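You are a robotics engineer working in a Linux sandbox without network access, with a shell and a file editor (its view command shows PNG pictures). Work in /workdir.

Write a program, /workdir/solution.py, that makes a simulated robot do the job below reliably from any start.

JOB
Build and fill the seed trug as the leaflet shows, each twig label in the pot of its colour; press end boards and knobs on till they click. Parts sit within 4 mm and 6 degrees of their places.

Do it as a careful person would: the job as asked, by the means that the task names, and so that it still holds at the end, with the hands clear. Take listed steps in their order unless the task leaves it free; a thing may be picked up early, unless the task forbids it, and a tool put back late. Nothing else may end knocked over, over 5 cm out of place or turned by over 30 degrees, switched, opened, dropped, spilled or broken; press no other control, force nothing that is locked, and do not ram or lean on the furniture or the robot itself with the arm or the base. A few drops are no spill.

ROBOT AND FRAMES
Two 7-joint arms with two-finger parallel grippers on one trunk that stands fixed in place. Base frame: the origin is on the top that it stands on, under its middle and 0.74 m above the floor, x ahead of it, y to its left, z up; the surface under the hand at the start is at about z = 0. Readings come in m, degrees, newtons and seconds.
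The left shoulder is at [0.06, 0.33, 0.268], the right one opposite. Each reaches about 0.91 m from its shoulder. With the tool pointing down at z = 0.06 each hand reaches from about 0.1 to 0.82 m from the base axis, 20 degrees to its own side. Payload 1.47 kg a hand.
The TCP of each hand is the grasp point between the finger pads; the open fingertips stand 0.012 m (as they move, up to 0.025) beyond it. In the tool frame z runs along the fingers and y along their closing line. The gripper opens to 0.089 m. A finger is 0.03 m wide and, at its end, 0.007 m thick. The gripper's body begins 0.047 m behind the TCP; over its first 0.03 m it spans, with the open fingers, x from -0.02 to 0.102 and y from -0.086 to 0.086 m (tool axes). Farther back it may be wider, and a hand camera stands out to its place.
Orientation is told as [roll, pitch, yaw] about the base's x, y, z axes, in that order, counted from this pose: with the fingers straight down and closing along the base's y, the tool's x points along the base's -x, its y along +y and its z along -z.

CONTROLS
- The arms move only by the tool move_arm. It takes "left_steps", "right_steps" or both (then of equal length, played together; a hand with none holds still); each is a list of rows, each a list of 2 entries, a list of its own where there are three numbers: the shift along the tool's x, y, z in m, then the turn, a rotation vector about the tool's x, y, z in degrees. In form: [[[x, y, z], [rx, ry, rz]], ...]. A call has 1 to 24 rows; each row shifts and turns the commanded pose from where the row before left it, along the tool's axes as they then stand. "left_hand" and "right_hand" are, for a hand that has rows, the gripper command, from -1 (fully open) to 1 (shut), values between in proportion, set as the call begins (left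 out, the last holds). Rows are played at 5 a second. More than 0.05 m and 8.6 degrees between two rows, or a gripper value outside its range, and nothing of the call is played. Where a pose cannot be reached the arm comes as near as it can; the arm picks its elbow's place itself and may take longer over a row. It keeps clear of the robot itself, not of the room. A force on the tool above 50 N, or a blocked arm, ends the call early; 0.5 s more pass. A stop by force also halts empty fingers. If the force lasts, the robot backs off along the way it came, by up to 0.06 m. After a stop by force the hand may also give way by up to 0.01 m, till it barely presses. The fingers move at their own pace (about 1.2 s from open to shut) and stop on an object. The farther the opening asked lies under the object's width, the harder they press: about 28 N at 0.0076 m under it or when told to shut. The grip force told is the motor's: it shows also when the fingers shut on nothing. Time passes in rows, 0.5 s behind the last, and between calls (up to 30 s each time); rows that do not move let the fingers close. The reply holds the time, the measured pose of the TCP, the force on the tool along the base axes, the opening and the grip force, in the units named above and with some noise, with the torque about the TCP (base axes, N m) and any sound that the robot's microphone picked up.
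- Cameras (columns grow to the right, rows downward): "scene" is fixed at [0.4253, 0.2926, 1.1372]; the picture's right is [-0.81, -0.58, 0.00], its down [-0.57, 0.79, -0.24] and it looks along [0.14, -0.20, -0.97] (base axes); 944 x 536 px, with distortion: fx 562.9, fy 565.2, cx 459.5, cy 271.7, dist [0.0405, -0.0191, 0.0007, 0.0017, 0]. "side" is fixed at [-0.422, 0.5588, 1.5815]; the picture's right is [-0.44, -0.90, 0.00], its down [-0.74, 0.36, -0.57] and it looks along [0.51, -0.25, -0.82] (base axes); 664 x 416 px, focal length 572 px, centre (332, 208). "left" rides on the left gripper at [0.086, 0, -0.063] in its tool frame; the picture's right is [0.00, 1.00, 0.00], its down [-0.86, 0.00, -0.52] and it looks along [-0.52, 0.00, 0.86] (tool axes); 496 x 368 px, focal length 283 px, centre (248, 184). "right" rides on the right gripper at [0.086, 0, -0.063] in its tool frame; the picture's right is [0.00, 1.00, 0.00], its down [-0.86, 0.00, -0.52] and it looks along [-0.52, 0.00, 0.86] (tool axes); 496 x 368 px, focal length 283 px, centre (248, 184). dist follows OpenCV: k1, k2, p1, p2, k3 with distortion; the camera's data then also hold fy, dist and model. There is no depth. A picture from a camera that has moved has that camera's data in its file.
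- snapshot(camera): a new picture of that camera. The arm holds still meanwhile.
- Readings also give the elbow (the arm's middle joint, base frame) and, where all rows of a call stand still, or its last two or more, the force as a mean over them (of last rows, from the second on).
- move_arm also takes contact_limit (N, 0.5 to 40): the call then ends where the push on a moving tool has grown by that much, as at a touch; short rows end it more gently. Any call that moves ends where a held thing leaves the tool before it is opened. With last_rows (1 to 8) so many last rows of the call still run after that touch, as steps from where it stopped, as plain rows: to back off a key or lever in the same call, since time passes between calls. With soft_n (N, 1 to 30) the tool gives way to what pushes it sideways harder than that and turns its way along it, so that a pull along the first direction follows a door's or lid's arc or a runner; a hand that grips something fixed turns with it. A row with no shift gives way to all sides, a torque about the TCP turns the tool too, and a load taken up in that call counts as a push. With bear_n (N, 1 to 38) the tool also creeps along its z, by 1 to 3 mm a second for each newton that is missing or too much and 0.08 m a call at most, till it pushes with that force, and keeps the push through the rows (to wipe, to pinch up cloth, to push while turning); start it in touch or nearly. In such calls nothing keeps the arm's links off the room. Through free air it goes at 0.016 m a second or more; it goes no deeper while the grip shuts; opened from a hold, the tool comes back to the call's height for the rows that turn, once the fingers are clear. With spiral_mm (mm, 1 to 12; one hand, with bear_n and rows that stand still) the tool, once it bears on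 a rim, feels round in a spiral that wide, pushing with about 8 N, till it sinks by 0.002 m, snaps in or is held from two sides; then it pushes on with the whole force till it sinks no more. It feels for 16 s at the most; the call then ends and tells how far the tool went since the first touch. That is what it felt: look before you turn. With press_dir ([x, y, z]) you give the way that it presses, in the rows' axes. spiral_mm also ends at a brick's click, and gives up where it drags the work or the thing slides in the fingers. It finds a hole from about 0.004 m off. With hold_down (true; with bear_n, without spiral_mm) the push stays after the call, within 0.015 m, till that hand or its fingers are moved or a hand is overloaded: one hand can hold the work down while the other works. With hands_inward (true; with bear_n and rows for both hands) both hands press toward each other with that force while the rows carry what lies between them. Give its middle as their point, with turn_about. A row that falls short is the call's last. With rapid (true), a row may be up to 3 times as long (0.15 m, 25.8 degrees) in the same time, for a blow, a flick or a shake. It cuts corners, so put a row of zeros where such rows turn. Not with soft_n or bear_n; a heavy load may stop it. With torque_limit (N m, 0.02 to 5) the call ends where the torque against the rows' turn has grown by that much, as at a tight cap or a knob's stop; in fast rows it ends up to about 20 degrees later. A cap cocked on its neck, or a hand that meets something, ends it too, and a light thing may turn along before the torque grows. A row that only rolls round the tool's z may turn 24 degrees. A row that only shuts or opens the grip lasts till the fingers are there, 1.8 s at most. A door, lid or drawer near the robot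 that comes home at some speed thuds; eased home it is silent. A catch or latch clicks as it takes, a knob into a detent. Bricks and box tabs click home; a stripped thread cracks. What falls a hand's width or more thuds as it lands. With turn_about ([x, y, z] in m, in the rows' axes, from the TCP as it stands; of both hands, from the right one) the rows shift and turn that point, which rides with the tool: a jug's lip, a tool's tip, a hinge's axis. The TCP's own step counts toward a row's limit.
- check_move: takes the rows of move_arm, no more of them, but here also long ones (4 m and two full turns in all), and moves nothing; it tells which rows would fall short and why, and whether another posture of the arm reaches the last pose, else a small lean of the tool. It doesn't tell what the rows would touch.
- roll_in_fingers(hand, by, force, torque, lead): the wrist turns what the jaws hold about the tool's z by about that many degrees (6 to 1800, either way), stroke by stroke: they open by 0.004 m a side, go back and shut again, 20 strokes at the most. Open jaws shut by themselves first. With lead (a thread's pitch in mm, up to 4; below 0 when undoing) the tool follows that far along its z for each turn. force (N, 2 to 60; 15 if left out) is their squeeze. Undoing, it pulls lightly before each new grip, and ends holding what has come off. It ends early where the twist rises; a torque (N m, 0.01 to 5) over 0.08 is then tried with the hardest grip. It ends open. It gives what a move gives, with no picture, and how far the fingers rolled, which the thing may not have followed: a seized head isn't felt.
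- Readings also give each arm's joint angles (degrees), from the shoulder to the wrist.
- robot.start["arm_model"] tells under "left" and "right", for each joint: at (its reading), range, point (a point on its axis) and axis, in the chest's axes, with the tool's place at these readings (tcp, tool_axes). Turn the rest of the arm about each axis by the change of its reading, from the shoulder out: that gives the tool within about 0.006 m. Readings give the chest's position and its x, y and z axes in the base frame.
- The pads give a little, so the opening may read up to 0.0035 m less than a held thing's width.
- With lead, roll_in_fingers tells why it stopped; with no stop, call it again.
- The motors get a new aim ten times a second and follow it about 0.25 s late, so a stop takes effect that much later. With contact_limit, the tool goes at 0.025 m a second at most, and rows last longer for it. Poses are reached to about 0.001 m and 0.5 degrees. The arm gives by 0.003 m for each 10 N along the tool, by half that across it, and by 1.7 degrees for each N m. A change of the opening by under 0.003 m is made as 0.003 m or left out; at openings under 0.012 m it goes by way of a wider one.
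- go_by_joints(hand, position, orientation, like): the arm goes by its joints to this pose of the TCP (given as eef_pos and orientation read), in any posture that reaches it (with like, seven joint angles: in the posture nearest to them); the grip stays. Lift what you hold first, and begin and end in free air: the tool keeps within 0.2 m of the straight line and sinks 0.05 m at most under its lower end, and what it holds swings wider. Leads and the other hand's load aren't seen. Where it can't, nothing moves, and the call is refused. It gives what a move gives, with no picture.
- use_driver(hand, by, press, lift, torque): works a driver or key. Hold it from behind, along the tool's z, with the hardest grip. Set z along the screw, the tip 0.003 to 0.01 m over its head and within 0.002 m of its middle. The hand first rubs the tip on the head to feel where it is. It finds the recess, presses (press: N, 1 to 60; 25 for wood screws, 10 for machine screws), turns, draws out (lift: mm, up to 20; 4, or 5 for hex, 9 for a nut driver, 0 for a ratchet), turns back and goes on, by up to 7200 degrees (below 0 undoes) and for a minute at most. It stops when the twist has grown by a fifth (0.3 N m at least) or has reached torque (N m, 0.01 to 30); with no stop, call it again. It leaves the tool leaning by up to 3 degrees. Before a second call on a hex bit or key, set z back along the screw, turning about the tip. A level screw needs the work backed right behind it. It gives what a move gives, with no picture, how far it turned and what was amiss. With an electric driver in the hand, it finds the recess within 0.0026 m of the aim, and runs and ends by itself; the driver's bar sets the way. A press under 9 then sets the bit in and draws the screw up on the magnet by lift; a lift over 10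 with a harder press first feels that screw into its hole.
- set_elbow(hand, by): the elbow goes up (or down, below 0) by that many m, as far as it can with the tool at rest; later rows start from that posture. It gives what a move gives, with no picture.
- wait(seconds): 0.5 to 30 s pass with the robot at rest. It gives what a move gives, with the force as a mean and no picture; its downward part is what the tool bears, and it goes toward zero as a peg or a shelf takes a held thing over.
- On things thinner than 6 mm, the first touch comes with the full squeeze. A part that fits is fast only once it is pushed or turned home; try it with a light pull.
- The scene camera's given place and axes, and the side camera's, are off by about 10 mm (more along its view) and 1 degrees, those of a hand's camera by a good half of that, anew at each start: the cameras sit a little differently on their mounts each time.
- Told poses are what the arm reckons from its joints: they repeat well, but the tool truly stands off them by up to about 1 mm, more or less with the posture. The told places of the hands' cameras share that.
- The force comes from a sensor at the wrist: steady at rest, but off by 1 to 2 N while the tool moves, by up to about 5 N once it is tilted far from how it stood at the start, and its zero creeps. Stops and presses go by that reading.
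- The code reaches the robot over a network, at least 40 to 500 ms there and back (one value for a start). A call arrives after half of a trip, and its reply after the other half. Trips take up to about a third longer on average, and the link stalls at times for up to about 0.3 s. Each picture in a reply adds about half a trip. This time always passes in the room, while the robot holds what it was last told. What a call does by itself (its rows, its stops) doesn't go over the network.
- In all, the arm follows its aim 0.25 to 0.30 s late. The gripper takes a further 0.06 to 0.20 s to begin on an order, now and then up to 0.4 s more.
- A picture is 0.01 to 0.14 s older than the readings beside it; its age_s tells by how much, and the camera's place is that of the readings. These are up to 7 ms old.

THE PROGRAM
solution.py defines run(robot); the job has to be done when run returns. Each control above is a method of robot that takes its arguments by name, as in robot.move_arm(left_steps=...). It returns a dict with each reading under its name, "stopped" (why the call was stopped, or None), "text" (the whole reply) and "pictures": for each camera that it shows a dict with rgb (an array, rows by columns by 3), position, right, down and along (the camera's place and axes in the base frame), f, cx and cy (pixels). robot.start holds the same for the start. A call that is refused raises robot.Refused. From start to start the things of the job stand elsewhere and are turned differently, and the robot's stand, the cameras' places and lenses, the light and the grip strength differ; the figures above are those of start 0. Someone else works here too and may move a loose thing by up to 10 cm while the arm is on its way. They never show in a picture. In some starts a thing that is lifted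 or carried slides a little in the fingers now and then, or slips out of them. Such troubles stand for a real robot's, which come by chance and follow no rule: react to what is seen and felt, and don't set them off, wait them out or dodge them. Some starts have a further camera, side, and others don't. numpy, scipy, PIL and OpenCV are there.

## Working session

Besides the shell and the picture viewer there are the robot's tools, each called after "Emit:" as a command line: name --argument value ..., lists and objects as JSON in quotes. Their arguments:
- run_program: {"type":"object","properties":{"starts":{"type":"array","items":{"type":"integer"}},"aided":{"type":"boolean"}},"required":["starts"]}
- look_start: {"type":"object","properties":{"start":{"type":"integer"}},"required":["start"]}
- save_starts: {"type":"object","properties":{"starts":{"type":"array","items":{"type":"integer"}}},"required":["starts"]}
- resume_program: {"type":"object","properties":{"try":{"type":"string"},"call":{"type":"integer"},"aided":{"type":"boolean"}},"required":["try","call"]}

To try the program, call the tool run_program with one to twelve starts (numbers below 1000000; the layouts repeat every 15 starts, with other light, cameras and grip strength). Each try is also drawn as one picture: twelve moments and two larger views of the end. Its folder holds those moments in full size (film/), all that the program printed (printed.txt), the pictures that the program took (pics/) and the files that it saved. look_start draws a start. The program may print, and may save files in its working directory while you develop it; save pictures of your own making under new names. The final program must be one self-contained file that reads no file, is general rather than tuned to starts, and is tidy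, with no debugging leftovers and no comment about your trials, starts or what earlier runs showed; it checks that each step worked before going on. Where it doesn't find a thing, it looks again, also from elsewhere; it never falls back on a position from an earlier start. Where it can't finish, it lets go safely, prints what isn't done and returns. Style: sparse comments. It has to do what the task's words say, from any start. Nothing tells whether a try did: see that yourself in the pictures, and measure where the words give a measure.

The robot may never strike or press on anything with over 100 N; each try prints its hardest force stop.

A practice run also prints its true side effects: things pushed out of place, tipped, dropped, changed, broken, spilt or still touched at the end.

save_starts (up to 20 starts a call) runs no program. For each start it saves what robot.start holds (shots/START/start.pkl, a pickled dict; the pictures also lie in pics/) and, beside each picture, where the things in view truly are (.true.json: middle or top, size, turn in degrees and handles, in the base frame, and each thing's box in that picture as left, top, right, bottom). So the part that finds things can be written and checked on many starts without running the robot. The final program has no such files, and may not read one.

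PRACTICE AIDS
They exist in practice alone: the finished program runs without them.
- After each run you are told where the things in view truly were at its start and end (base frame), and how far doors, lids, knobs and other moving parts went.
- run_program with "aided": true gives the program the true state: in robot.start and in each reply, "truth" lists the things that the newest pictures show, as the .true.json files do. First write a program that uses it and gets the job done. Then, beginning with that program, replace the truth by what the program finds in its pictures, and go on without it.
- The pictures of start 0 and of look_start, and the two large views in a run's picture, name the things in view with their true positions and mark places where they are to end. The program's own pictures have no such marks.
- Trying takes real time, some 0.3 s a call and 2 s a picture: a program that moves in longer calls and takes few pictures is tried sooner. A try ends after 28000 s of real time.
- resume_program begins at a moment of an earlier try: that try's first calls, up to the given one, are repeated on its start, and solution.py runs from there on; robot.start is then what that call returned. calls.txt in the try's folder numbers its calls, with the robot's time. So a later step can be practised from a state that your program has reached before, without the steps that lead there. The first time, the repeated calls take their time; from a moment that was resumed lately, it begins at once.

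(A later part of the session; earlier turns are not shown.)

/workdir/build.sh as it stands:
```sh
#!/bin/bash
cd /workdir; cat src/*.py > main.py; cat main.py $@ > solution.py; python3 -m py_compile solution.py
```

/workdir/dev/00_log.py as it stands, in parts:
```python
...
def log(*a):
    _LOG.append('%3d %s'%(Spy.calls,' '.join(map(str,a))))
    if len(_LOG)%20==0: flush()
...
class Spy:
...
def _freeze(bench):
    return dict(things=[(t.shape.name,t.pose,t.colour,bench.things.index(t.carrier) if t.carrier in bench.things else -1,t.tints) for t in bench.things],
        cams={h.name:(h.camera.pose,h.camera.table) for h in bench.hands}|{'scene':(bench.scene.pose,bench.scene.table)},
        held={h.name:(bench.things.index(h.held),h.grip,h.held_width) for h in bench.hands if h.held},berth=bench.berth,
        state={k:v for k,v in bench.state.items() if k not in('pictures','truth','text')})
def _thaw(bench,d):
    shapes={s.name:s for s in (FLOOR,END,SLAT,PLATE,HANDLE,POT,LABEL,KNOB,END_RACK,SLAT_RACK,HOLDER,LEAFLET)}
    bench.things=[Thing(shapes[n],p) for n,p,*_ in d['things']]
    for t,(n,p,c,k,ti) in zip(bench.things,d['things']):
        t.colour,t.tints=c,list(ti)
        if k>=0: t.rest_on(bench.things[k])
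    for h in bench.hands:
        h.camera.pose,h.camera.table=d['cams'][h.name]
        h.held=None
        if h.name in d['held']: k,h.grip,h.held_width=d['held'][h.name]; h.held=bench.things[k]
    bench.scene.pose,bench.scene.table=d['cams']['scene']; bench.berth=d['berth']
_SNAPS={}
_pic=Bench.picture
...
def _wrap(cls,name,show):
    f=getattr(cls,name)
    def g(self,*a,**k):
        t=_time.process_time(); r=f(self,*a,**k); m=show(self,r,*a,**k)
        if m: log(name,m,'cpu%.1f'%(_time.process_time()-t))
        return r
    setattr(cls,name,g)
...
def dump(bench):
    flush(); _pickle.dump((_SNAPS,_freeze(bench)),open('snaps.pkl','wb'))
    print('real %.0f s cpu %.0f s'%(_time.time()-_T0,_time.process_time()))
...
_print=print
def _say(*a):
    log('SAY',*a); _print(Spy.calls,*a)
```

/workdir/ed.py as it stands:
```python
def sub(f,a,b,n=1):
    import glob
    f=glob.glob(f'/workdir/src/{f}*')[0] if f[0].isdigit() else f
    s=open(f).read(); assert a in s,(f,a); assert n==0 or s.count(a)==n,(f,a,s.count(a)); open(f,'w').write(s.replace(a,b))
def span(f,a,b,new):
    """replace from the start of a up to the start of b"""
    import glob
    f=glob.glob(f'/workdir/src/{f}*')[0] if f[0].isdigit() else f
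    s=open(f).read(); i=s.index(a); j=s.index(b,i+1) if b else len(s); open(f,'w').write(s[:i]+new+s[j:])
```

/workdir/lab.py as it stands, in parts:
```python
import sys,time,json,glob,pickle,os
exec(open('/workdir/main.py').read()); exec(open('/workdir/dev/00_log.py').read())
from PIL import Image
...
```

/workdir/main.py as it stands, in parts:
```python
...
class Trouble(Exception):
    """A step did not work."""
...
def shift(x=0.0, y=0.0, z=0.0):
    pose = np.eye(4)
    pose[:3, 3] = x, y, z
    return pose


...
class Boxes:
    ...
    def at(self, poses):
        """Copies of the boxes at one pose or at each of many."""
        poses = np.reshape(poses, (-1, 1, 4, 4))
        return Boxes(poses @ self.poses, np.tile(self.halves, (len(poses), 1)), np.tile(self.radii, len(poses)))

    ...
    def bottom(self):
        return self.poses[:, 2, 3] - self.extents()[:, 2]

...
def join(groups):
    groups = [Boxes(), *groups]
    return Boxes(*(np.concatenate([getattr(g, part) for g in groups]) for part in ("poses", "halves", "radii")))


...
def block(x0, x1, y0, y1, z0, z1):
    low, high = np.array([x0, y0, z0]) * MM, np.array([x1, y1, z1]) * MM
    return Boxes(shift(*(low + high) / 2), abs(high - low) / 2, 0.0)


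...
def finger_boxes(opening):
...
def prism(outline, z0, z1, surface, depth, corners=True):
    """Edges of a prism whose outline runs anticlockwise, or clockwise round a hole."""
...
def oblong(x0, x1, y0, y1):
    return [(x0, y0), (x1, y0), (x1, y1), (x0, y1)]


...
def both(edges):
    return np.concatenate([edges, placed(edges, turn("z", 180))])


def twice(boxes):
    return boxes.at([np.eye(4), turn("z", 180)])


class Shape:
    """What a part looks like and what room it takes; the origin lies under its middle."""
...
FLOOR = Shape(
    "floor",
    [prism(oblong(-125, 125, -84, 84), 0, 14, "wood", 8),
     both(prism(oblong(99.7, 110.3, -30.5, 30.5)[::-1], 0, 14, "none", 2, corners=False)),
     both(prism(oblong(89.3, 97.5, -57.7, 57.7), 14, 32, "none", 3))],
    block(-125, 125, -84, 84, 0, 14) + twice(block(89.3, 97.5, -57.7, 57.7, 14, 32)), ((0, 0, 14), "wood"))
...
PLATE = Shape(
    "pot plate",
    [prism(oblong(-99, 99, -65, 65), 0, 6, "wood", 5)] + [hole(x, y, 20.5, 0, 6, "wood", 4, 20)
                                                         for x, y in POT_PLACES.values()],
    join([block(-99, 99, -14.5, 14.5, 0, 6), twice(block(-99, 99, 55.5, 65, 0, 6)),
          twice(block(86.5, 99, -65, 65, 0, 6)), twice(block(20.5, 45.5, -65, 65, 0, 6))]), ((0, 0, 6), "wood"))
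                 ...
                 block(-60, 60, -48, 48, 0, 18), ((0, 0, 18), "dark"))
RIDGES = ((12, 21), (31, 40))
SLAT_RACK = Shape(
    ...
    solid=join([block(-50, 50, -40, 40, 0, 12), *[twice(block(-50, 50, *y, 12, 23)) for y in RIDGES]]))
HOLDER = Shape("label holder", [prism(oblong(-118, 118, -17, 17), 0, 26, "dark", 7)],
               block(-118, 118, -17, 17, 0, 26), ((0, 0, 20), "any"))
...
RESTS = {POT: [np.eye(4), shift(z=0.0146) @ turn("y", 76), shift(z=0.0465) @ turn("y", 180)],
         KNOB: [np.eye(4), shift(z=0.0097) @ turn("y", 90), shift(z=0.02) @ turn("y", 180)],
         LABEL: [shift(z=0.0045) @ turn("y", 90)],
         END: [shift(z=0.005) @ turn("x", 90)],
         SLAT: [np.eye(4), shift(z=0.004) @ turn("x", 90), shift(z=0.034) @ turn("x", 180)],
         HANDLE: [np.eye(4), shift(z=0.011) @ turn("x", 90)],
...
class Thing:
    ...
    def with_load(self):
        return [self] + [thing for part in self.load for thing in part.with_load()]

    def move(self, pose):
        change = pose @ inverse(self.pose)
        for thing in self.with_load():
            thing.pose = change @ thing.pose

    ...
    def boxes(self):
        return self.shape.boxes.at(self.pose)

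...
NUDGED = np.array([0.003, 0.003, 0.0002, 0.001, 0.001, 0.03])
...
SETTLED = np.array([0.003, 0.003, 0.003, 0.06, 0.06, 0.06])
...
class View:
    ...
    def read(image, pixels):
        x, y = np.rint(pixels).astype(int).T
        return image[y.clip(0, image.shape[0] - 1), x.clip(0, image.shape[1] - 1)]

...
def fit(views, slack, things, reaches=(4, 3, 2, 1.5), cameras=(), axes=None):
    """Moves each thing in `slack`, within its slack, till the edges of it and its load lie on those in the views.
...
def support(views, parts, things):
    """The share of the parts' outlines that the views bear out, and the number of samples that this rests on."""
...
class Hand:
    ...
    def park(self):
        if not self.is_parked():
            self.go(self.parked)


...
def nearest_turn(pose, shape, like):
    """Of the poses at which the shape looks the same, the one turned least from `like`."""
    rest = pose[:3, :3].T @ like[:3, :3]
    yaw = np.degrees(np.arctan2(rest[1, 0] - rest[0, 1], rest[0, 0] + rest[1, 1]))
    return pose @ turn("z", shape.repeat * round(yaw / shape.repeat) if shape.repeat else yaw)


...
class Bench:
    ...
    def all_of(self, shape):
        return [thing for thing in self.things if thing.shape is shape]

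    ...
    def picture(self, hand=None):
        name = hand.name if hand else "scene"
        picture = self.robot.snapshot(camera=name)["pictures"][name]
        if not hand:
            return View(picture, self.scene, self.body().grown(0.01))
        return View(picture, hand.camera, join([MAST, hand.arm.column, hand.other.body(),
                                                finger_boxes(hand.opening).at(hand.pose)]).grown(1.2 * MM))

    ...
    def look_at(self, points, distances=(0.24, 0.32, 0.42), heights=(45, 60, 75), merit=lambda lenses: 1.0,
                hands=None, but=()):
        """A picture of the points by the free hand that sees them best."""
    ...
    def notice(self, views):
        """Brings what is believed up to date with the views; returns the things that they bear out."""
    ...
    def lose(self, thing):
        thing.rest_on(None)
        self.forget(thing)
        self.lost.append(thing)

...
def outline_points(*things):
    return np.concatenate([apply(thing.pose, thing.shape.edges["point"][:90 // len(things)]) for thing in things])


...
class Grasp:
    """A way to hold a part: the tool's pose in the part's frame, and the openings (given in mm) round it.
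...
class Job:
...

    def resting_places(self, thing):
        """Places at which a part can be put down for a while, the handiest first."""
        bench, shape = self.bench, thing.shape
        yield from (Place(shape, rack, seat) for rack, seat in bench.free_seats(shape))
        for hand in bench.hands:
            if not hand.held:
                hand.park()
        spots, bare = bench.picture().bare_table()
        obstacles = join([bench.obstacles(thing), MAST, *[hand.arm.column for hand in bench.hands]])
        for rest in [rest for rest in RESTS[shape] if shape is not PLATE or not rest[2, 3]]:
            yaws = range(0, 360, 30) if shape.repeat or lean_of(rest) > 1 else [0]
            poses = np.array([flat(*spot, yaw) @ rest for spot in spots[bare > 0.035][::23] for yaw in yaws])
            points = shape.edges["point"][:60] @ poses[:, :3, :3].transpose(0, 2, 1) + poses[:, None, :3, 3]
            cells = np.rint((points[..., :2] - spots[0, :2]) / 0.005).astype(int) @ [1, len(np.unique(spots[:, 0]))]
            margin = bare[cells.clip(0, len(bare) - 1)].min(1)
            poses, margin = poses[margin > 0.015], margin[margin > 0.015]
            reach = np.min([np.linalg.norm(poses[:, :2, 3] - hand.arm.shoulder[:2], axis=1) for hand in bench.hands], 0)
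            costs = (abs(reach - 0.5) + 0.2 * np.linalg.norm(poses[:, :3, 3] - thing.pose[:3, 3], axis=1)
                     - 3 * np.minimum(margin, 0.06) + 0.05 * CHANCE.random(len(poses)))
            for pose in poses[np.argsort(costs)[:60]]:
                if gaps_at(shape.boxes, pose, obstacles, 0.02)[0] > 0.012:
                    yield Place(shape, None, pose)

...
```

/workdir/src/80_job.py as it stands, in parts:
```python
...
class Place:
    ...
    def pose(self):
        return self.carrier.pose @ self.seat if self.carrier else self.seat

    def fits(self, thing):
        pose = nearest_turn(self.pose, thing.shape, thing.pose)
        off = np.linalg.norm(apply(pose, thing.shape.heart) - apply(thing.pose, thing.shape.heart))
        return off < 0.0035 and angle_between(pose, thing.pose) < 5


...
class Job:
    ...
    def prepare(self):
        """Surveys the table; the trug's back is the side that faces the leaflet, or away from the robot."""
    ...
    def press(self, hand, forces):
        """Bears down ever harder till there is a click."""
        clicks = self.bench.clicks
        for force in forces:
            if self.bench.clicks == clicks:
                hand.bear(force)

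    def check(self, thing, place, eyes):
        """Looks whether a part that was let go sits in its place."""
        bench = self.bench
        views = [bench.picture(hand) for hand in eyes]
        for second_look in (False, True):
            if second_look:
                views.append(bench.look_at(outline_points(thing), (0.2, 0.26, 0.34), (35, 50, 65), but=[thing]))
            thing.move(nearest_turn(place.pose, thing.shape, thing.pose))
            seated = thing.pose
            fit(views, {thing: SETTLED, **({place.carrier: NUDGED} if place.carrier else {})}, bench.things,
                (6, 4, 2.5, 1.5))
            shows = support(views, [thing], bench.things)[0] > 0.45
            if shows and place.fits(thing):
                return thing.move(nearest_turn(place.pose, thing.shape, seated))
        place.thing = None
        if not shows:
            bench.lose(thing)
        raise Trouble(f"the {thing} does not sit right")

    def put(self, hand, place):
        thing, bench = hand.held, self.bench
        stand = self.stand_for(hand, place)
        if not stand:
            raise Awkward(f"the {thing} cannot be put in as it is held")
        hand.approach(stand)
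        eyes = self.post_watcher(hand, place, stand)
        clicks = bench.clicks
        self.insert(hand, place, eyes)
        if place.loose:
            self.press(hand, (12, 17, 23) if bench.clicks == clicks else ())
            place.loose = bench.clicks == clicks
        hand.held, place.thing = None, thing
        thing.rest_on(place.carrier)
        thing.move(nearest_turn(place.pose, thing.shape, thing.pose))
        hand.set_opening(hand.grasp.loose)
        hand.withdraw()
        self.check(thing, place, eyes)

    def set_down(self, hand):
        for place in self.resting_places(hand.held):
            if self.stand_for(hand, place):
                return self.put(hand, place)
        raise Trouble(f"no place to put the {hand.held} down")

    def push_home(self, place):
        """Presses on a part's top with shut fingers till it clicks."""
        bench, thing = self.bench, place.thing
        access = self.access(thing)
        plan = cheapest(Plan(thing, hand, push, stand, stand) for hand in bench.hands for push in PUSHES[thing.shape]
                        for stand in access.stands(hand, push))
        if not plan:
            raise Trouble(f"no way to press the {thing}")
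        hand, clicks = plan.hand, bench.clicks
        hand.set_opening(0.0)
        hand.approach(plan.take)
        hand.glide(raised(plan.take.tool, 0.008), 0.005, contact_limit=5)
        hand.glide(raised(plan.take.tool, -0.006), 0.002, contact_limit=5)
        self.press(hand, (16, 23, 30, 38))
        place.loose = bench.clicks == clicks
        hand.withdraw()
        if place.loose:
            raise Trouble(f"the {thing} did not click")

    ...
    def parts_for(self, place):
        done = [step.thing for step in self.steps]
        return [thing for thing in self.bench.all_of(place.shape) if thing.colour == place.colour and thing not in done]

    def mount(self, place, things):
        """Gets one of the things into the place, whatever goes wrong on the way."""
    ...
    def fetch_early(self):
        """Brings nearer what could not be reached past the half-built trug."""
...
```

View /workdir/v/a.png

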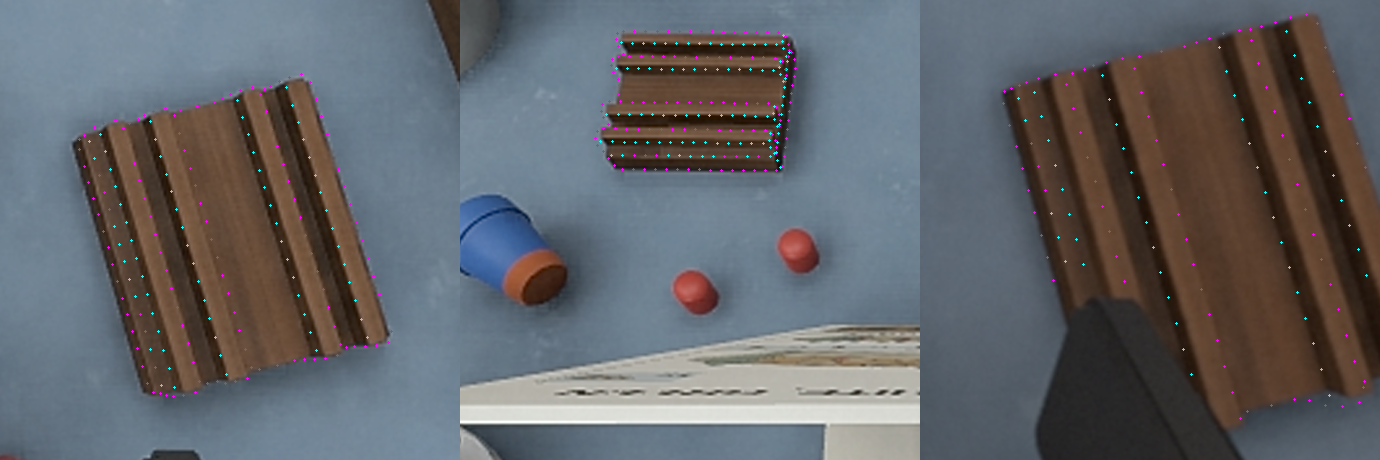

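```bash
cd /workdir && python3 - <<'E'
from ed import *
span('30','RIDGES = ','HOLDER = ','''RIDGES = ((13, 21), (31, 39))
SLAT_RACK = Shape(
    "slat rack", [prism(oblong(-50, 50, -41, 41), 0, 12, "dark", 5),
                  *[both(prism(oblong(-50, 50, *y), 12, 23, "none", 4)) for y in RIDGES]],
    block(-50, 50, -41, 41, 0, 23), ((0, 0, 12), "dark"),
    solid=join([block(-50, 50, -41, 41, 0, 12), *[twice(block(-50, 50, *y, 12, 23)) for y in RIDGES]]))
''')
span('80','    def check(','    def put(','''    def check(self, place, views):
        """Looks whether a part that was let go sits in its place."""
        bench, thing = self.bench, place.thing
        for heights in (None, (35, 50, 65), (60, 75)):
            if heights:
                views = views[-2:] + [bench.look_at(outline_points(thing), (0.2, 0.26, 0.34), heights, but=[thing])]
            thing.move(nearest_turn(place.pose, thing.shape, thing.pose))
            fit(views, {thing: SETTLED, **({place.carrier: NUDGED} if place.carrier else {})}, bench.things,
                (6, 4, 2.5, 1.5))
            shows = support(views, [thing], bench.things)[0] > 0.45
            if shows and place.fits(thing):
                return thing.move(nearest_turn(place.pose, thing.shape, thing.pose))
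        place.thing = None
        if not shows:
            bench.lose(thing)
        raise Trouble(f"the {thing} does not sit right")

''')
sub('80','self.check(thing, place, eyes)','self.check(place, [bench.picture(one) for one in eyes])')
sub('80','self.press(hand, (12, 17, 23) if bench.clicks == clicks else ())','self.press(hand, (12, 17, 21, 25) if bench.clicks == clicks else ())')
sub('80','self.press(hand, (16, 23, 30, 38))','self.press(hand, (14, 20, 26, 32, 38))')
s=open('src/80_job.py').read()
s+='''
    def inspect(self):
        """Looks the finished trug over from two sides."""
        bench, floor = self.bench, self.bench.all_of(FLOOR)[0]
        points, parts = outline_points(*floor.with_load()), floor.with_load()
        views = [bench.look_at(points, (0.27, 0.34, 0.42), (35, 45, 55), but=parts,
                               merit=lambda lenses: 1.2 + lenses[:, :3, 2] @ floor.pose[:3, 1] * side)
                 for side in (1, -1)]
        bench.notice(views)
        for place in self.steps:
            try:
                self.check(place, views)
            except Trouble as trouble:
                print(f"{place}: {trouble}")

    def undone(self):
        return [place for place in self.steps if not place.thing or place.loose]

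    def build(self):
        self.prepare()
        self.fetch_early()
        for _ in range(3):
            for place in self.undone():
                self.mount(place, self.parts_for(place))
            self.inspect()
            if not self.undone():
                break

    def finish(self):
        """Puts down what is still held and takes the hands away."""
        for hand in self.bench.hands:
            with contextlib.suppress(Trouble):
                if hand.held:
                    self.set_down(hand)
        for hand in self.bench.hands * 2:
            with contextlib.suppress(Trouble):
                hand.park()


def run(robot):
    job = Job(robot)
    try:
        job.build()
    except Trouble as trouble:
        print(f"Stopped: {trouble}.")
    job.finish()
    if not job.steps:
        print("Not done: no part of the trug is built.")
    elif job.undone():
        print("Not done: " + ", ".join(map(str, job.undone())) + ".")
    else:
        print("The trug is built and filled.")
'''
open('src/80_job.py','w').write(s)
sub('80','''        return [thing for thing in self.bench.all_of(place.shape) if thing.colour == place.colour and thing not in done]''','''        return [thing for thing in self.bench.things + self.bench.lost
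                if thing.shape is place.shape and thing.colour == place.colour and thing not in done]''')
E
cat > dev/exp.py <<'E'
_run=run; _Job=Job; _J=[]
def Job(r):
    _J.append(_Job(r)); return _J[0]
_wrap(_Job,'prepare',lambda s,r:_pickle.dump(_freeze(s.bench),open('world.pkl','wb')))
_wrap(_Job,'inspect',lambda s,r:'done')
def run(robot):
    try: _run(Spy(robot)); _J[0].bench.picture()
    except Exception: print(_tb.format_exc()[-700:])
    dump(_J[0].bench)
E
python3 - <<'E'
from ed import *
sub('/workdir/dev/00_log.py',"held={h.name:(bench.things.index(h.held),h.grip,h.held_width) for h in bench.hands if h.held},","held={h.name:(bench.things.index(h.held),h.grip,h.held_width) for h in bench.hands if h.held},grasps={h.name:dict(vars(h.grasp)) for h in bench.hands if h.held},")
sub('/workdir/dev/00_log.py',"h.held=bench.things[k]\n","h.held=bench.things[k]\n        if h.name in d.get('grasps',{}): h.grasp=Grasp.__new__(Grasp); vars(h.grasp).update(d['grasps'][h.name])\n")
sub('/workdir/dev/00_log.py',"""    log('SAY',*a); _print(Spy.calls,*a)""","""    log('SAY',*a)
    if a!=_say.last: _print(Spy.calls,*a)
    _say.last=a
_say.last=None""")
E
sed -n '/def set_down/,/def push_home/p' src/80_job.py
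```

```text
    def set_down(self, hand):
        for place in self.resting_places(hand.held):
            if self.stand_for(hand, place):
                return self.put(hand, place)
        raise Trouble(f"no place to put the {hand.held} down")

    def push_home(self, place):
```

```bash
cd /workdir && python3 - <<'E'
from ed import *
sub('80','''        for rest in [rest for rest in RESTS[shape] if shape is not PLATE or not rest[2, 3]]:
''','''        for rest in [rest for rest in RESTS[shape] if shape is not PLATE or not rest[2, 3]] + list(further):
''')
sub('80','def resting_places(self, thing):','def resting_places(self, thing, *further):')
sub('80','''        for place in self.resting_places(hand.held):
''','''        """Puts the held part down anywhere, at worst just as it hangs in the fingers."""
        lowest = (hand.held.boxes() + finger_boxes(hand.grasp.loose).at(hand.pose)).bottom().min()
        for place in self.resting_places(hand.held, shift(*-hand.held.pose[:2, 3], 0.002 - lowest) @ hand.held.pose):
''')
E
./build.sh dev/00_log.py dev/exp.py
```

```text
(no output)
```

Emit:
run_program --starts '[35,36,37,38,39,40,41,42,43,44]' --aided true

```text
start 35: the program ran to its end; ended at 678 s after 276 calls; force stops 12, the hardest at 62 N; side effects: none; picture: runs/022_start35/film.png
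truly, at the start (base frame, m): trug floor middle [0.425, -0.017, 0.016], turned -3.0 degrees; side slat middle [0.713, 0.062, 0.029], turned -9.0 degrees; side slat middle [0.721, 0.114, 0.029], turned -9.0 degrees; pot plate middle [0.164, 0.023, 0.012], turned 6.0 degrees; red thumb pot middle [0.011, -0.114, 0.023], turned -25.0 degrees; red twig label middle [0.701, -0.043, 0.049], turned 5.0 degrees; yellow thumb pot middle [0.431, -0.192, 0.023], turned -23.0 degrees; yellow twig label middle [0.821, -0.032, 0.049], turned 5.0 degrees; blue thumb pot middle [0.536, -0.23, 0.023], turned -35.0 degrees; blue twig label middle [0.621, -0.051, 0.049], turned 5.0 degrees; purple thumb pot middle [0.779, -0.255, 0.023], turned 0.0 degrees; purple twig label middle [0.781, -0.036, 0.049], turned 5.0 degrees; white thumb pot middle [0.213, -0.169, 0.023], turned -144.0 degrees; white twig label middle [0.741, -0.04, 0.049], turned 5.0 degrees; green thumb pot middle [0.181, -0.304, 0.023], turned 55.0 degrees; green twig label middle [0.661, -0.047, 0.049], turned 5.0 degrees
truly, at the end (base frame, m): trug floor middle [0.425, -0.017, 0.016], turned -2.0 degrees; side slat middle [0.422, -0.087, 0.033], turned -3.0 degrees; side slat middle [0.428, 0.053, 0.033], turned -3.0 degrees; pot plate middle [0.425, -0.017, 0.035], turned -2.0 degrees; red thumb pot middle [-0.077, -0.116, 0.023], turned -24.0 degrees; red twig label middle [0.701, -0.043, 0.049], turned 5.0 degrees; yellow thumb pot middle [0.431, -0.192, 0.023], turned -23.0 degrees; yellow twig label middle [0.821, -0.032, 0.049], turned 5.0 degrees; blue thumb pot middle [0.536, -0.23, 0.023], turned -35.0 degrees; blue twig label middle [0.621, -0.051, 0.049], turned 5.0 degrees; purple thumb pot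 middle [0.779, -0.255, 0.023], turned 0.0 degrees; purple twig label middle [0.781, -0.036, 0.049], turned 5.0 degrees; white thumb pot middle [0.213, -0.169, 0.023], turned -144.0 degrees; white twig label middle [0.741, -0.04, 0.049], turned 5.0 degrees; green thumb pot middle [0.181, -0.304, 0.023], turned 55.0 degrees; green twig label middle [0.661, -0.047, 0.049], turned 5.0 degrees
N (the readings are from after the stop); the commanded pose is now the measured one
red pot: the right arm was stopped on its way: stopped (right hand): the force on the tool passed its limit at 50 N (the readings are from after the stop); the commanded pose is now the measured one
red pot: the right arm was stopped on its way: stopped (right hand): the force on the tool passed its limit at 50 N (the readings are from after the stop); the commanded pose is now the measured one
red pot: the right arm was stopped on its way: stopped (right hand): the force on the tool passed its limit at 50 N (the readings are from after the stop); the commanded pose is now the measured one
red pot: the right arm was stopped on its way: stopped (right hand): the force on the tool passed its limit at 62 N (the readings are from after the stop); the commanded pose is now the measured one
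red pot: the right arm was stopped on its way: stopped (right hand): the force on the tool passed its limit at 50 N (the readings are from after the stop); the commanded pose is now the measured one
red pot: the right arm was stopped on its way: stopped (right hand): the force on the tool passed its limit at 50 N (the readings are from after the stop); the commanded pose is now the measured one
red pot: the right arm was stopped on its way: stopped (right hand): the force on the tool passed its limit at 50 N (the readings are from after the stop); the commanded pose is now the measured one
red pot: the right arm was stopped on its way: stopped (right hand): the force on the tool passed its limit at 50 N (the readings are from after the stop); the commanded pose is now the measured one
red pot: the right arm was stopped on its way: stopped (right hand): the force on the tool passed its limit at 50 N (the readings are from after the stop); the commanded pose is now the measured one
red pot: the right arm was stopped on its way: stopped (right hand): the force on the tool passed its limit at 50 N (the readings are from after the stop); the commanded pose is now the measured one
red pot: the right arm was stopped on its way: stopped (right hand): the force on the tool passed its limit at 50 N (the readings are from after the stop); the commanded pose is now the measured one
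Stopped: gave up on the red pot.
Not done: red pot, yellow pot, blue pot, purple pot, white pot, green pot, red label, yellow label, blue label, purple label, white label, green label, handle, knob, knob.
real 664 s cpu 130 s

start 36: the program ran to its end; ended at 1609 s after 728 calls; force stops 0; side effects: none; picture: runs/022_start36/film.png
truly, at the start (base frame, m): trug floor middle [0.488, 0.125, 0.016], turned -172.0 degrees; side slat middle [0.222, -0.049, 0.029], turned 178.0 degrees; side slat middle [0.22, -0.101, 0.029], turned 178.0 degrees; pot plate middle [0.769, -0.028, 0.012], turned -171.0 degrees; red thumb pot middle [0.844, 0.216, 0.023], turned 81.0 degrees; red twig label middle [0.214, 0.032, 0.049], turned -178.0 degrees; yellow thumb pot middle [0.196, 0.23, 0.023], turned -122.0 degrees; yellow twig label middle [0.094, 0.028, 0.049], turned -178.0 degrees; blue thumb pot middle [0.21, -0.207, 0.023], turned 44.0 degrees; blue twig label middle [0.294, 0.035, 0.049], turned -178.0 degrees; purple thumb pot middle [0.287, 0.208, 0.023], turned -121.0 degrees; purple twig label middle [0.134, 0.029, 0.049], turned -178.0 degrees; white thumb pot middle [0.663, 0.276, 0.023], turned -62.0 degrees; white twig label middle [0.174, 0.031, 0.049], turned -178.0 degrees; green thumb pot middle [0.748, 0.139, 0.023], turned -115.0 degrees; green twig label middle [0.254, 0.034, 0.049], turned -178.0 degrees
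truly, at the end (base frame, m): trug floor middle [0.488, 0.125, 0.016], turned -172.0 degrees; side slat middle [0.479, 0.194, 0.033], turned -172.0 degrees; side slat middle [0.498, 0.055, 0.033], turned -172.0 degrees; pot plate middle [0.488, 0.125, 0.035], turned -173.0 degrees; red thumb pot middle [0.558, 0.096, 0.037], turned 70.0 degrees; red twig label middle [0.558, 0.099, 0.07], turned -176.0 degrees; yellow thumb pot middle [0.494, 0.091, 0.037], turned 177.0 degrees; yellow twig label middle [0.493, 0.09, 0.07], turned -176.0 degrees; blue thumb pot middle [0.428, 0.081, 0.037], turned 127.0 degrees; blue twig label middle [0.428, 0.081, 0.07], turned -169.0 degrees; purple thumb pot middle [0.549, 0.168, 0.037], turned -136.0 degrees; purple twig label middle [0.55, 0.168, 0.07], turned -152.0 degrees; white thumb pot middle [0.483, 0.161, 0.037], turned -68.0 degrees; white twig label middle [0.482, 0.161, 0.07], turned -143.0 degrees; green thumb pot middle [0.418, 0.151, 0.037], turned 24.0 degrees; green twig label middle [0.418, 0.15, 0.07], turned -164.0 degrees
white pot: the white pot is not where it was
green label: the green label does not sit right
green label: the green label does not sit right
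white label: the white label does not sit right
The trug is built and filled.
real 1383 s cpu 229 s

start 37: the program ran to its end; ended at 1294 s after 680 calls; force stops 0; side effects: none; picture: runs/022_start37/film.png
truly, at the start (base frame, m): trug floor middle [0.444, 0.221, 0.016], turned -27.0 degrees; side slat middle [0.205, -0.049, 0.029], turned 180.0 degrees; side slat middle [0.205, -0.101, 0.029], turned 180.0 degrees; pot plate middle [0.778, -0.007, 0.012], turned -160.0 degrees; red thumb pot middle [0.851, 0.159, 0.023], turned 21.0 degrees; red twig label middle [0.27, 0.007, 0.049], turned -179.0 degrees; yellow thumb pot middle [0.236, 0.104, 0.023], turned 37.0 degrees; yellow twig label middle [0.15, 0.006, 0.049], turned -179.0 degrees; blue thumb pot middle [0.139, 0.245, 0.023], turned -52.0 degrees; blue twig label middle [0.35, 0.008, 0.049], turned -179.0 degrees; purple thumb pot middle [0.102, 0.128, 0.023], turned 84.0 degrees; purple twig label middle [0.19, 0.006, 0.049], turned -179.0 degrees; white thumb pot middle [0.559, -0.001, 0.023], turned -87.0 degrees; white twig label middle [0.23, 0.007, 0.049], turned -179.0 degrees; green thumb pot middle [0.663, 0.292, 0.023], turned -68.0 degrees; green twig label middle [0.31, 0.007, 0.049], turned -179.0 degrees
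truly, at the end (base frame, m): trug floor middle [0.441, 0.223, 0.016], turned -27.0 degrees; side slat middle [0.473, 0.286, 0.033], turned 153.0 degrees; side slat middle [0.409, 0.161, 0.033], turned 153.0 degrees; pot plate middle [0.442, 0.223, 0.035], turned 153.0 degrees; red thumb pot middle [0.484, 0.162, 0.037], turned -18.0 degrees; red twig label middle [0.484, 0.162, 0.07], turned -111.0 degrees; yellow thumb pot middle [0.425, 0.191, 0.037], turned 44.0 degrees; yellow twig label middle [0.426, 0.19, 0.07], turned -92.0 degrees; blue thumb pot middle [0.366, 0.222, 0.037], turned 24.0 degrees; blue twig label middle [0.367, 0.222, 0.07], turned -168.0 degrees; purple thumb pot middle [0.516, 0.225, 0.037], turned 0.0 degrees; purple twig label middle [0.516, 0.225, 0.07], turned -108.0 degrees; white thumb pot middle [0.457, 0.254, 0.037], turned -92.0 degrees; white twig label middle [0.457, 0.253, 0.07], turned -170.0 degrees; green thumb pot middle [0.398, 0.285, 0.037], turned -15.0 degrees; green twig label middle [0.397, 0.284, 0.07], turned -142.0 degrees
blue pot: the right arm fell short
purple pot: the right arm refused a move: row 1 steps farther than a row can; nothing moved
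knob: the knob cannot be put in as it is held
The trug is built and filled.
real 1248 s cpu 207 s

start 38: the program ran to its end; ended at 2336 s after 1013 calls; force stops 1, the hardest at 61 N; side effects: tg side0 is still touched; picture: runs/022_start38/film.png
truly, at the start (base frame, m): trug floor middle [0.59, 0.025, 0.016], turned -180.0 degrees; side slat middle [0.254, -0.045, 0.029], turned -172.0 degrees; side slat middle [0.261, -0.096, 0.029], turned -172.0 degrees; pot plate middle [0.857, -0.007, 0.012], turned 153.0 degrees; red thumb pot middle [0.865, 0.176, 0.023], turned 108.0 degrees; red twig label middle [0.295, 0.034, 0.049], turned 178.0 degrees; yellow thumb pot middle [0.372, 0.204, 0.023], turned -154.0 degrees; yellow twig label middle [0.175, 0.038, 0.049], turned 178.0 degrees; blue thumb pot middle [0.31, 0.124, 0.023], turned -96.0 degrees; blue twig label middle [0.375, 0.032, 0.049], turned 178.0 degrees; purple thumb pot middle [0.282, -0.217, 0.023], turned 77.0 degrees; purple twig label middle [0.215, 0.037, 0.049], turned 178.0 degrees; white thumb pot middle [0.41, 0.119, 0.023], turned -133.0 degrees; white twig label middle [0.255, 0.036, 0.049], turned 178.0 degrees; green thumb pot middle [0.555, 0.167, 0.023], turned -87.0 degrees; green twig label middle [0.335, 0.033, 0.049], turned 178.0 degrees
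truly, at the end (base frame, m): trug floor middle [0.531, 0.211, 0.016], turned 124.0 degrees; side slat middle [0.147, -0.654, 0.389], turned 105.0 degrees; side slat middle [0.261, -0.096, 0.029], turned -172.0 degrees; pot plate middle [0.91, -0.093, 0.012], turned 149.0 degrees; red thumb pot middle [0.865, 0.176, 0.023], turned 108.0 degrees; red twig label middle [0.295, 0.034, 0.049], turned 178.0 degrees; yellow thumb pot middle [0.372, 0.204, 0.023], turned -154.0 degrees; yellow twig label middle [0.175, 0.038, 0.049], turned 178.0 degrees; blue thumb pot middle [0.31, 0.124, 0.023], turned -96.0 degrees; blue twig label middle [0.375, 0.032, 0.049], turned 178.0 degrees; purple thumb pot middle [0.282, -0.217, 0.023], turned 77.0 degrees; purple twig label middle [0.215, 0.037, 0.049], turned 178.0 degrees; white thumb pot middle [0.41, 0.119, 0.023], turned -133.0 degrees; white twig label middle [0.255, 0.036, 0.049], turned 178.0 degrees; green thumb pot middle [0.706, 0.366, 0.023], turned 7.0 degrees; green twig label middle [0.335, 0.033, 0.049], turned 178.0 degrees
end board: the end board is no longer over its place
slat: the slat is not where it was
slat: the slat is not where it was
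slat: the slat is not where it was
slat: the slat is not where it was
slat: the floor is not where it was
slat: the floor was not found
slat: the floor was not found
slat: the floor was not found
slat: the floor was not found
slat: the floor was not found
slat: the floor was not found
slat: the floor was not found
slat: the floor was not found
slat: the left arm was stopped on its way: stopped (left hand): the force on the tool passed its limit at 61 N (the readings are from after the stop); the commanded pose is now the measured one
slat: the floor is not where it was
Stopped: gave up on the slat.
Not done: slat, slat, pot plate, red pot, yellow pot, blue pot, purple pot, white pot, green pot, red label, yellow label, blue label, purple label, white label, green label, handle, knob, knob.
real 2416 s cpu 809 s

start 39: the program ran to its end; ended at 1214 s after 657 calls; force stops 0; side effects: none; picture: runs/022_start39/film.png
truly, at the start (base frame, m): trug floor middle [0.491, 0.013, 0.016], turned 178.0 degrees; side slat middle [0.191, -0.032, 0.029], turned -180.0 degrees; side slat middle [0.191, -0.084, 0.029], turned -180.0 degrees; pot plate middle [0.75, -0.021, 0.012], turned -176.0 degrees; red thumb pot middle [0.661, 0.201, 0.023], turned 11.0 degrees; red twig label middle [0.23, 0.02, 0.049], turned 180.0 degrees; yellow thumb pot middle [0.571, 0.148, 0.023], turned 173.0 degrees; yellow twig label middle [0.11, 0.02, 0.049], turned 180.0 degrees; blue thumb pot middle [0.287, 0.117, 0.023], turned 40.0 degrees; blue twig label middle [0.31, 0.02, 0.049], turned 180.0 degrees; purple thumb pot middle [0.197, 0.177, 0.023], turned -45.0 degrees; purple twig label middle [0.15, 0.02, 0.049], turned 180.0 degrees; white thumb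 pot middle [0.796, 0.168, 0.023], turned 137.0 degrees; white twig label middle [0.19, 0.02, 0.049], turned 180.0 degrees; green thumb pot middle [0.665, -0.146, 0.023], turned 65.0 degrees; green twig label middle [0.27, 0.02, 0.049], turned 180.0 degrees
truly, at the end (base frame, m): trug floor middle [0.491, 0.012, 0.016], turned 178.0 degrees; side slat middle [0.494, 0.082, 0.033], turned 178.0 degrees; side slat middle [0.488, -0.058, 0.033], turned 178.0 degrees; pot plate middle [0.492, 0.011, 0.035], turned 178.0 degrees; red thumb pot middle [0.556, -0.026, 0.037], turned 6.0 degrees; red twig label middle [0.556, -0.026, 0.07], turned 134.0 degrees; yellow thumb pot middle [0.49, -0.024, 0.037], turned -177.0 degrees; yellow twig label middle [0.49, -0.023, 0.07], turned 159.0 degrees; blue thumb pot middle [0.423, -0.02, 0.037], turned 72.0 degrees; blue twig label middle [0.424, -0.02, 0.07], turned 156.0 degrees; purple thumb pot middle [0.558, 0.044, 0.037], turned -91.0 degrees; purple twig label middle [0.559, 0.043, 0.07], turned -175.0 degrees; white thumb pot middle [0.493, 0.047, 0.037], turned -165.0 degrees; white twig label middle [0.492, 0.047, 0.07], turned 122.0 degrees; green thumb pot middle [0.427, 0.05, 0.037], turned 85.0 degrees; green twig label middle [0.426, 0.049, 0.07], turned -179.0 degrees
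red pot: the red pot cannot be put in as it is held
red pot: the red pot cannot be put in as it is held
handle: the handle is not where it was
The trug is built and filled.
real 1203 s cpu 199 s

start 40: the program ran to its end; ended at 1785 s after 899 calls; force stops 0; side effects: none; picture: runs/022_start40/film.png
truly, at the start (base frame, m): trug floor middle [0.486, 0.111, 0.016], turned -74.0 degrees; side slat middle [0.185, -0.118, 0.029], turned -178.0 degrees; side slat middle [0.187, -0.17, 0.029], turned -178.0 degrees; pot plate middle [0.802, -0.015, 0.012], turned 170.0 degrees; red thumb pot middle [0.87, 0.284, 0.023], turned -122.0 degrees; red twig label middle [0.224, -0.023, 0.049], turned 174.0 degrees; yellow twig label middle [0.104, -0.012, 0.049], turned 174.0 degrees; blue thumb pot middle [0.331, 0.064, 0.023], turned 1.0 degrees; blue twig label middle [0.303, -0.031, 0.049], turned 174.0 degrees; purple thumb pot middle [0.239, 0.095, 0.023], turned -123.0 degrees; purple twig label middle [0.144, -0.016, 0.049], turned 174.0 degrees; white thumb pot middle [0.668, 0.186, 0.023], turned 145.0 degrees; white twig label middle [0.184, -0.02, 0.049], turned 174.0 degrees; green thumb pot middle [0.69, 0.314, 0.023], turned 147.0 degrees; green twig label middle [0.264, -0.027, 0.049], turned 174.0 degrees; handle bar middle [0.822, -0.243, 0.006], turned -83.0 degrees
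truly, at the end (base frame, m): trug floor middle [0.486, 0.111, 0.016], turned -74.0 degrees; side slat middle [0.553, 0.13, 0.033], turned -74.0 degrees; side slat middle [0.418, 0.091, 0.033], turned -74.0 degrees; pot plate middle [0.486, 0.112, 0.035], turned 106.0 degrees; red thumb pot middle [0.501, 0.184, 0.037], turned -49.0 degrees; red twig label middle [0.501, 0.184, 0.07], turned -114.0 degrees; yellow thumb pot middle [0.52, 0.121, 0.037], turned -65.0 degrees; yellow twig label middle [0.52, 0.12, 0.07], turned -79.0 degrees; blue thumb pot middle [0.538, 0.058, 0.037], turned 41.0 degrees; blue twig label middle [0.537, 0.058, 0.07], turned -178.0 degrees; purple thumb pot middle [0.434, 0.165, 0.037], turned -138.0 degrees; purple twig label middle [0.434, 0.165, 0.07], turned -102.0 degrees; white thumb pot middle [0.452, 0.102, 0.037], turned 144.0 degrees; white twig label middle [0.452, 0.103, 0.07], turned -118.0 degrees; green thumb pot middle [0.471, 0.038, 0.037], turned 98.0 degrees; green twig label middle [0.471, 0.038, 0.07], turned -161.0 degrees
handle: the handle is no longer over its place
blue pot: the blue pot does not sit right
blue pot: the blue pot was not found
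blue pot: the blue pot was not found
yellow label: the yellow label does not sit right
The trug is built and filled.
real 1576 s cpu 327 s

start 41: the program ran to its end; ended at 1345 s after 666 calls; force stops 0; side effects: none; picture: runs/022_start41/film.png
truly, at the start (base frame, m): trug floor middle [0.434, -0.115, 0.016], turned -106.0 degrees; side slat middle [0.673, 0.095, 0.029], turned -17.0 degrees; side slat middle [0.688, 0.145, 0.029], turned -17.0 degrees; pot plate middle [0.194, 0.025, 0.012], turned 4.0 degrees; red thumb pot middle [0.093, -0.209, 0.023], turned 171.0 degrees; red twig label middle [0.692, -0.031, 0.049], turned 11.0 degrees; yellow thumb pot middle [0.709, -0.267, 0.023], turned 166.0 degrees; yellow twig label middle [0.809, -0.007, 0.049], turned 12.0 degrees; blue thumb pot middle [0.635, -0.197, 0.023], turned -87.0 degrees; blue twig label middle [0.613, -0.046, 0.049], turned 11.0 degrees; purple thumb pot middle [0.715, -0.163, 0.023], turned -77.0 degrees; purple twig label middle [0.77, -0.015, 0.049], turned 12.0 degrees; white thumb pot middle [0.082, -0.104, 0.023], turned 125.0 degrees; white twig label middle [0.731, -0.023, 0.049], turned 12.0 degrees; green thumb pot middle [0.258, -0.181, 0.023], turned 33.0 degrees; green twig label middle [0.653, -0.039, 0.049], turned 12.0 degrees
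truly, at the end (base frame, m): trug floor middle [0.433, -0.115, 0.016], turned -106.0 degrees; side slat middle [0.365, -0.097, 0.033], turned -106.0 degrees; side slat middle [0.501, -0.134, 0.033], turned -106.0 degrees; pot plate middle [0.432, -0.116, 0.035], turned 74.0 degrees; red thumb pot middle [0.485, -0.061, 0.037], turned -14.0 degrees; red twig label middle [0.484, -0.061, 0.07], turned 74.0 degrees; yellow thumb pot middle [0.466, -0.125, 0.037], turned -129.0 degrees; yellow twig label middle [0.466, -0.125, 0.07], turned 46.0 degrees; blue thumb pot middle [0.448, -0.189, 0.037], turned 7.0 degrees; blue twig label middle [0.449, -0.189, 0.07], turned 11.0 degrees; purple thumb pot middle [0.417, -0.043, 0.037], turned -120.0 degrees; purple twig label middle [0.417, -0.042, 0.07], turned 70.0 degrees; white thumb pot middle [0.399, -0.106, 0.037], turned 97.0 degrees; white twig label middle [0.399, -0.105, 0.07], turned 94.0 degrees; green thumb pot middle [0.379, -0.167, 0.037], turned 7.0 degrees; green twig label middle [0.381, -0.169, 0.07], turned 23.0 degrees
handle: the right arm fell short
handle: the right arm fell short
knob: the knob is no longer over its place
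knob: the knob cannot be put in as it is held
The trug is built and filled.
real 1286 s cpu 222 s

start 42: the program ran to its end; ended at 1598 s after 702 calls; force stops 0; side effects: none; picture: runs/022_start42/film.png
truly, at the start (base frame, m): trug floor middle [0.478, 0.02, 0.016], turned -178.0 degrees; side slat middle [0.208, -0.049, 0.029], turned 172.0 degrees; side slat middle [0.201, -0.101, 0.029], turned 172.0 degrees; pot plate middle [0.79, -0.004, 0.012], turned 164.0 degrees; red thumb pot middle [0.822, 0.212, 0.023], turned 95.0 degrees; red twig label middle [0.226, 0.027, 0.049], turned 174.0 degrees; yellow thumb pot middle [0.385, 0.18, 0.023], turned -106.0 degrees; yellow twig label middle [0.106, 0.039, 0.049], turned 174.0 degrees; blue thumb pot middle [0.197, 0.218, 0.023], turned -119.0 degrees; blue twig label middle [0.305, 0.019, 0.049], turned 174.0 degrees; purple thumb pot middle [0.088, 0.117, 0.023], turned 16.0 degrees; purple twig label middle [0.146, 0.035, 0.049], turned 174.0 degrees; white thumb pot middle [0.622, 0.237, 0.023], turned -128.0 degrees; white twig label middle [0.186, 0.031, 0.049], turned 174.0 degrees; green thumb pot middle [0.488, 0.244, 0.023], turned 174.0 degrees; green twig label middle [0.266, 0.023, 0.049], turned 174.0 degrees
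truly, at the end (base frame, m): trug floor middle [0.475, 0.02, 0.016], turned 180.0 degrees; side slat middle [0.475, 0.09, 0.033], turned 180.0 degrees; side slat middle [0.475, -0.05, 0.033], turned 180.0 degrees; pot plate middle [0.475, 0.019, 0.035], turned 180.0 degrees; red thumb pot middle [0.541, -0.015, 0.037], turned 84.0 degrees; red twig label middle [0.541, -0.015, 0.07], turned 151.0 degrees; yellow thumb pot middle [0.476, -0.016, 0.037], turned -78.0 degrees; yellow twig label middle [0.477, -0.014, 0.07], turned 116.0 degrees; blue thumb pot middle [0.41, -0.016, 0.037], turned -110.0 degrees; blue twig label middle [0.411, -0.017, 0.07], turned 164.0 degrees; purple thumb pot middle [0.542, 0.054, 0.037], turned -40.0 degrees; purple twig label middle [0.542, 0.054, 0.07], turned 180.0 degrees; white thumb pot middle [0.476, 0.052, 0.037], turned 158.0 degrees; white twig label middle [0.476, 0.051, 0.07], turned 116.0 degrees; green thumb pot middle [0.41, 0.054, 0.037], turned 116.0 degrees; green twig label middle [0.408, 0.054, 0.07], turned 156.0 degrees
green pot: the green pot is not where it was
knob: the left arm fell short
knob: the left arm fell short
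knob: the left arm fell short
The trug is built and filled.
real 1375 s cpu 253 s

start 43: the program ran to its end; ended at 1590 s after 729 calls; force stops 0; side effects: none; picture: runs/022_start43/film.png
truly, at the start (base frame, m): trug floor middle [0.602, 0.011, 0.016], turned 178.0 degrees; side slat middle [0.3, -0.044, 0.029], turned -171.0 degrees; side slat middle [0.309, -0.095, 0.029], turned -171.0 degrees; pot plate middle [0.864, 0.022, 0.012], turned 169.0 degrees; red thumb pot middle [0.733, 0.185, 0.023], turned 136.0 degrees; red twig label middle [0.285, 0.038, 0.049], turned 179.0 degrees; yellow thumb pot middle [0.36, 0.104, 0.023], turned 86.0 degrees; yellow twig label middle [0.165, 0.04, 0.049], turned 179.0 degrees; blue thumb pot middle [0.433, 0.032, 0.023], turned 93.0 degrees; blue twig label middle [0.365, 0.037, 0.049], turned 179.0 degrees; purple thumb pot middle [0.392, 0.249, 0.023], turned -86.0 degrees; purple twig label middle [0.205, 0.039, 0.049], turned 179.0 degrees; white thumb pot middle [0.497, 0.216, 0.023], turned -116.0 degrees; white twig label middle [0.245, 0.038, 0.049], turned 179.0 degrees; green thumb pot middle [0.579, 0.155, 0.023], turned 88.0 degrees; green twig label middle [0.325, 0.037, 0.049], turned 179.0 degrees
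truly, at the end (base frame, m): trug floor middle [0.601, 0.011, 0.016], turned 178.0 degrees; side slat middle [0.604, 0.081, 0.033], turned 178.0 degrees; side slat middle [0.6, -0.06, 0.033], turned 178.0 degrees; pot plate middle [0.602, 0.011, 0.035], turned 179.0 degrees; red thumb pot middle [0.667, -0.026, 0.037], turned 131.0 degrees; red twig label middle [0.666, -0.026, 0.07], turned -138.0 degrees; yellow thumb pot middle [0.6, -0.024, 0.037], turned 45.0 degrees; yellow twig label middle [0.6, -0.025, 0.07], turned 179.0 degrees; blue thumb pot middle [0.534, -0.023, 0.037], turned 77.0 degrees; blue twig label middle [0.533, -0.022, 0.07], turned 158.0 degrees; purple thumb pot middle [0.669, 0.044, 0.037], turned -90.0 degrees; purple twig label middle [0.668, 0.044, 0.07], turned -178.0 degrees; white thumb pot middle [0.603, 0.046, 0.037], turned -149.0 degrees; white twig label middle [0.603, 0.045, 0.07], turned -105.0 degrees; green thumb pot middle [0.536, 0.048, 0.037], turned 58.0 degrees; green twig label middle [0.536, 0.047, 0.07], turned -146.0 degrees
pot plate: the pot plate cannot be put in as it is held
pot plate: the pot plate slipped out of the left hand
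purple pot: the purple pot cannot be put in as it is held
handle: the handle slipped out of the right hand
The trug is built and filled.
real 1382 s cpu 241 s

start 44: the program ran to its end; ended at 1755 s after 790 calls; force stops 0; side effects: none; picture: runs/022_start44/film.png
truly, at the start (base frame, m): trug floor middle [0.49, 0.181, 0.016], turned 116.0 degrees; side slat middle [0.209, -0.042, 0.029], turned -177.0 degrees; side slat middle [0.212, -0.094, 0.029], turned -177.0 degrees; pot plate middle [0.745, -0.015, 0.012], turned 179.0 degrees; red thumb pot middle [0.712, 0.322, 0.023], turned -111.0 degrees; red twig label middle [0.194, 0.053, 0.049], turned 178.0 degrees; yellow thumb pot middle [0.282, 0.176, 0.023], turned -175.0 degrees; yellow twig label middle [0.074, 0.057, 0.049], turned 178.0 degrees; blue thumb pot middle [0.416, -0.016, 0.023], turned 85.0 degrees; blue twig label middle [0.274, 0.049, 0.049], turned 178.0 degrees; purple thumb pot middle [0.156, 0.186, 0.023], turned -20.0 degrees; purple twig label middle [0.114, 0.056, 0.049], turned 178.0 degrees; white thumb pot middle [0.897, -0.065, 0.023], turned 27.0 degrees; white twig label middle [0.154, 0.054, 0.049], turned 178.0 degrees; green thumb pot middle [0.829, 0.177, 0.023], turned -24.0 degrees; green twig label middle [0.234, 0.051, 0.049], turned 178.0 degrees
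truly, at the end (base frame, m): trug floor middle [0.49, 0.181, 0.016], turned 116.0 degrees; side slat middle [0.553, 0.213, 0.033], turned -64.0 degrees; side slat middle [0.428, 0.15, 0.033], turned 116.0 degrees; pot plate middle [0.49, 0.182, 0.035], turned -64.0 degrees; red thumb pot middle [0.493, 0.256, 0.037], turned -72.0 degrees; red twig label middle [0.492, 0.255, 0.07], turned -73.0 degrees; yellow thumb pot middle [0.521, 0.196, 0.037], turned 156.0 degrees; yellow twig label middle [0.521, 0.196, 0.07], turned 52.0 degrees; blue thumb pot middle [0.552, 0.138, 0.037], turned 126.0 degrees; blue twig label middle [0.552, 0.139, 0.07], turned -164.0 degrees; purple thumb pot middle [0.429, 0.225, 0.037], turned -70.0 degrees; purple twig label middle [0.428, 0.224, 0.07], turned 154.0 degrees; white thumb pot middle [0.46, 0.167, 0.037], turned 42.0 degrees; white twig label middle [0.458, 0.166, 0.07], turned 154.0 degrees; green thumb pot middle [0.488, 0.107, 0.037], turned -98.0 degrees; green twig label middle [0.488, 0.107, 0.07], turned 128.0 degrees
purple pot: the purple pot cannot be put in as it is held
purple pot: the purple pot cannot be put in as it is held
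purple pot: the purple pot cannot be put in as it is held
purple pot: the purple pot cannot be put in as it is held
blue pot: the blue pot does not sit right
blue label: the blue label does not sit right
blue pot: the blue pot does not sit right
Not done: blue pot.
real 1466 s cpu 269 s
```

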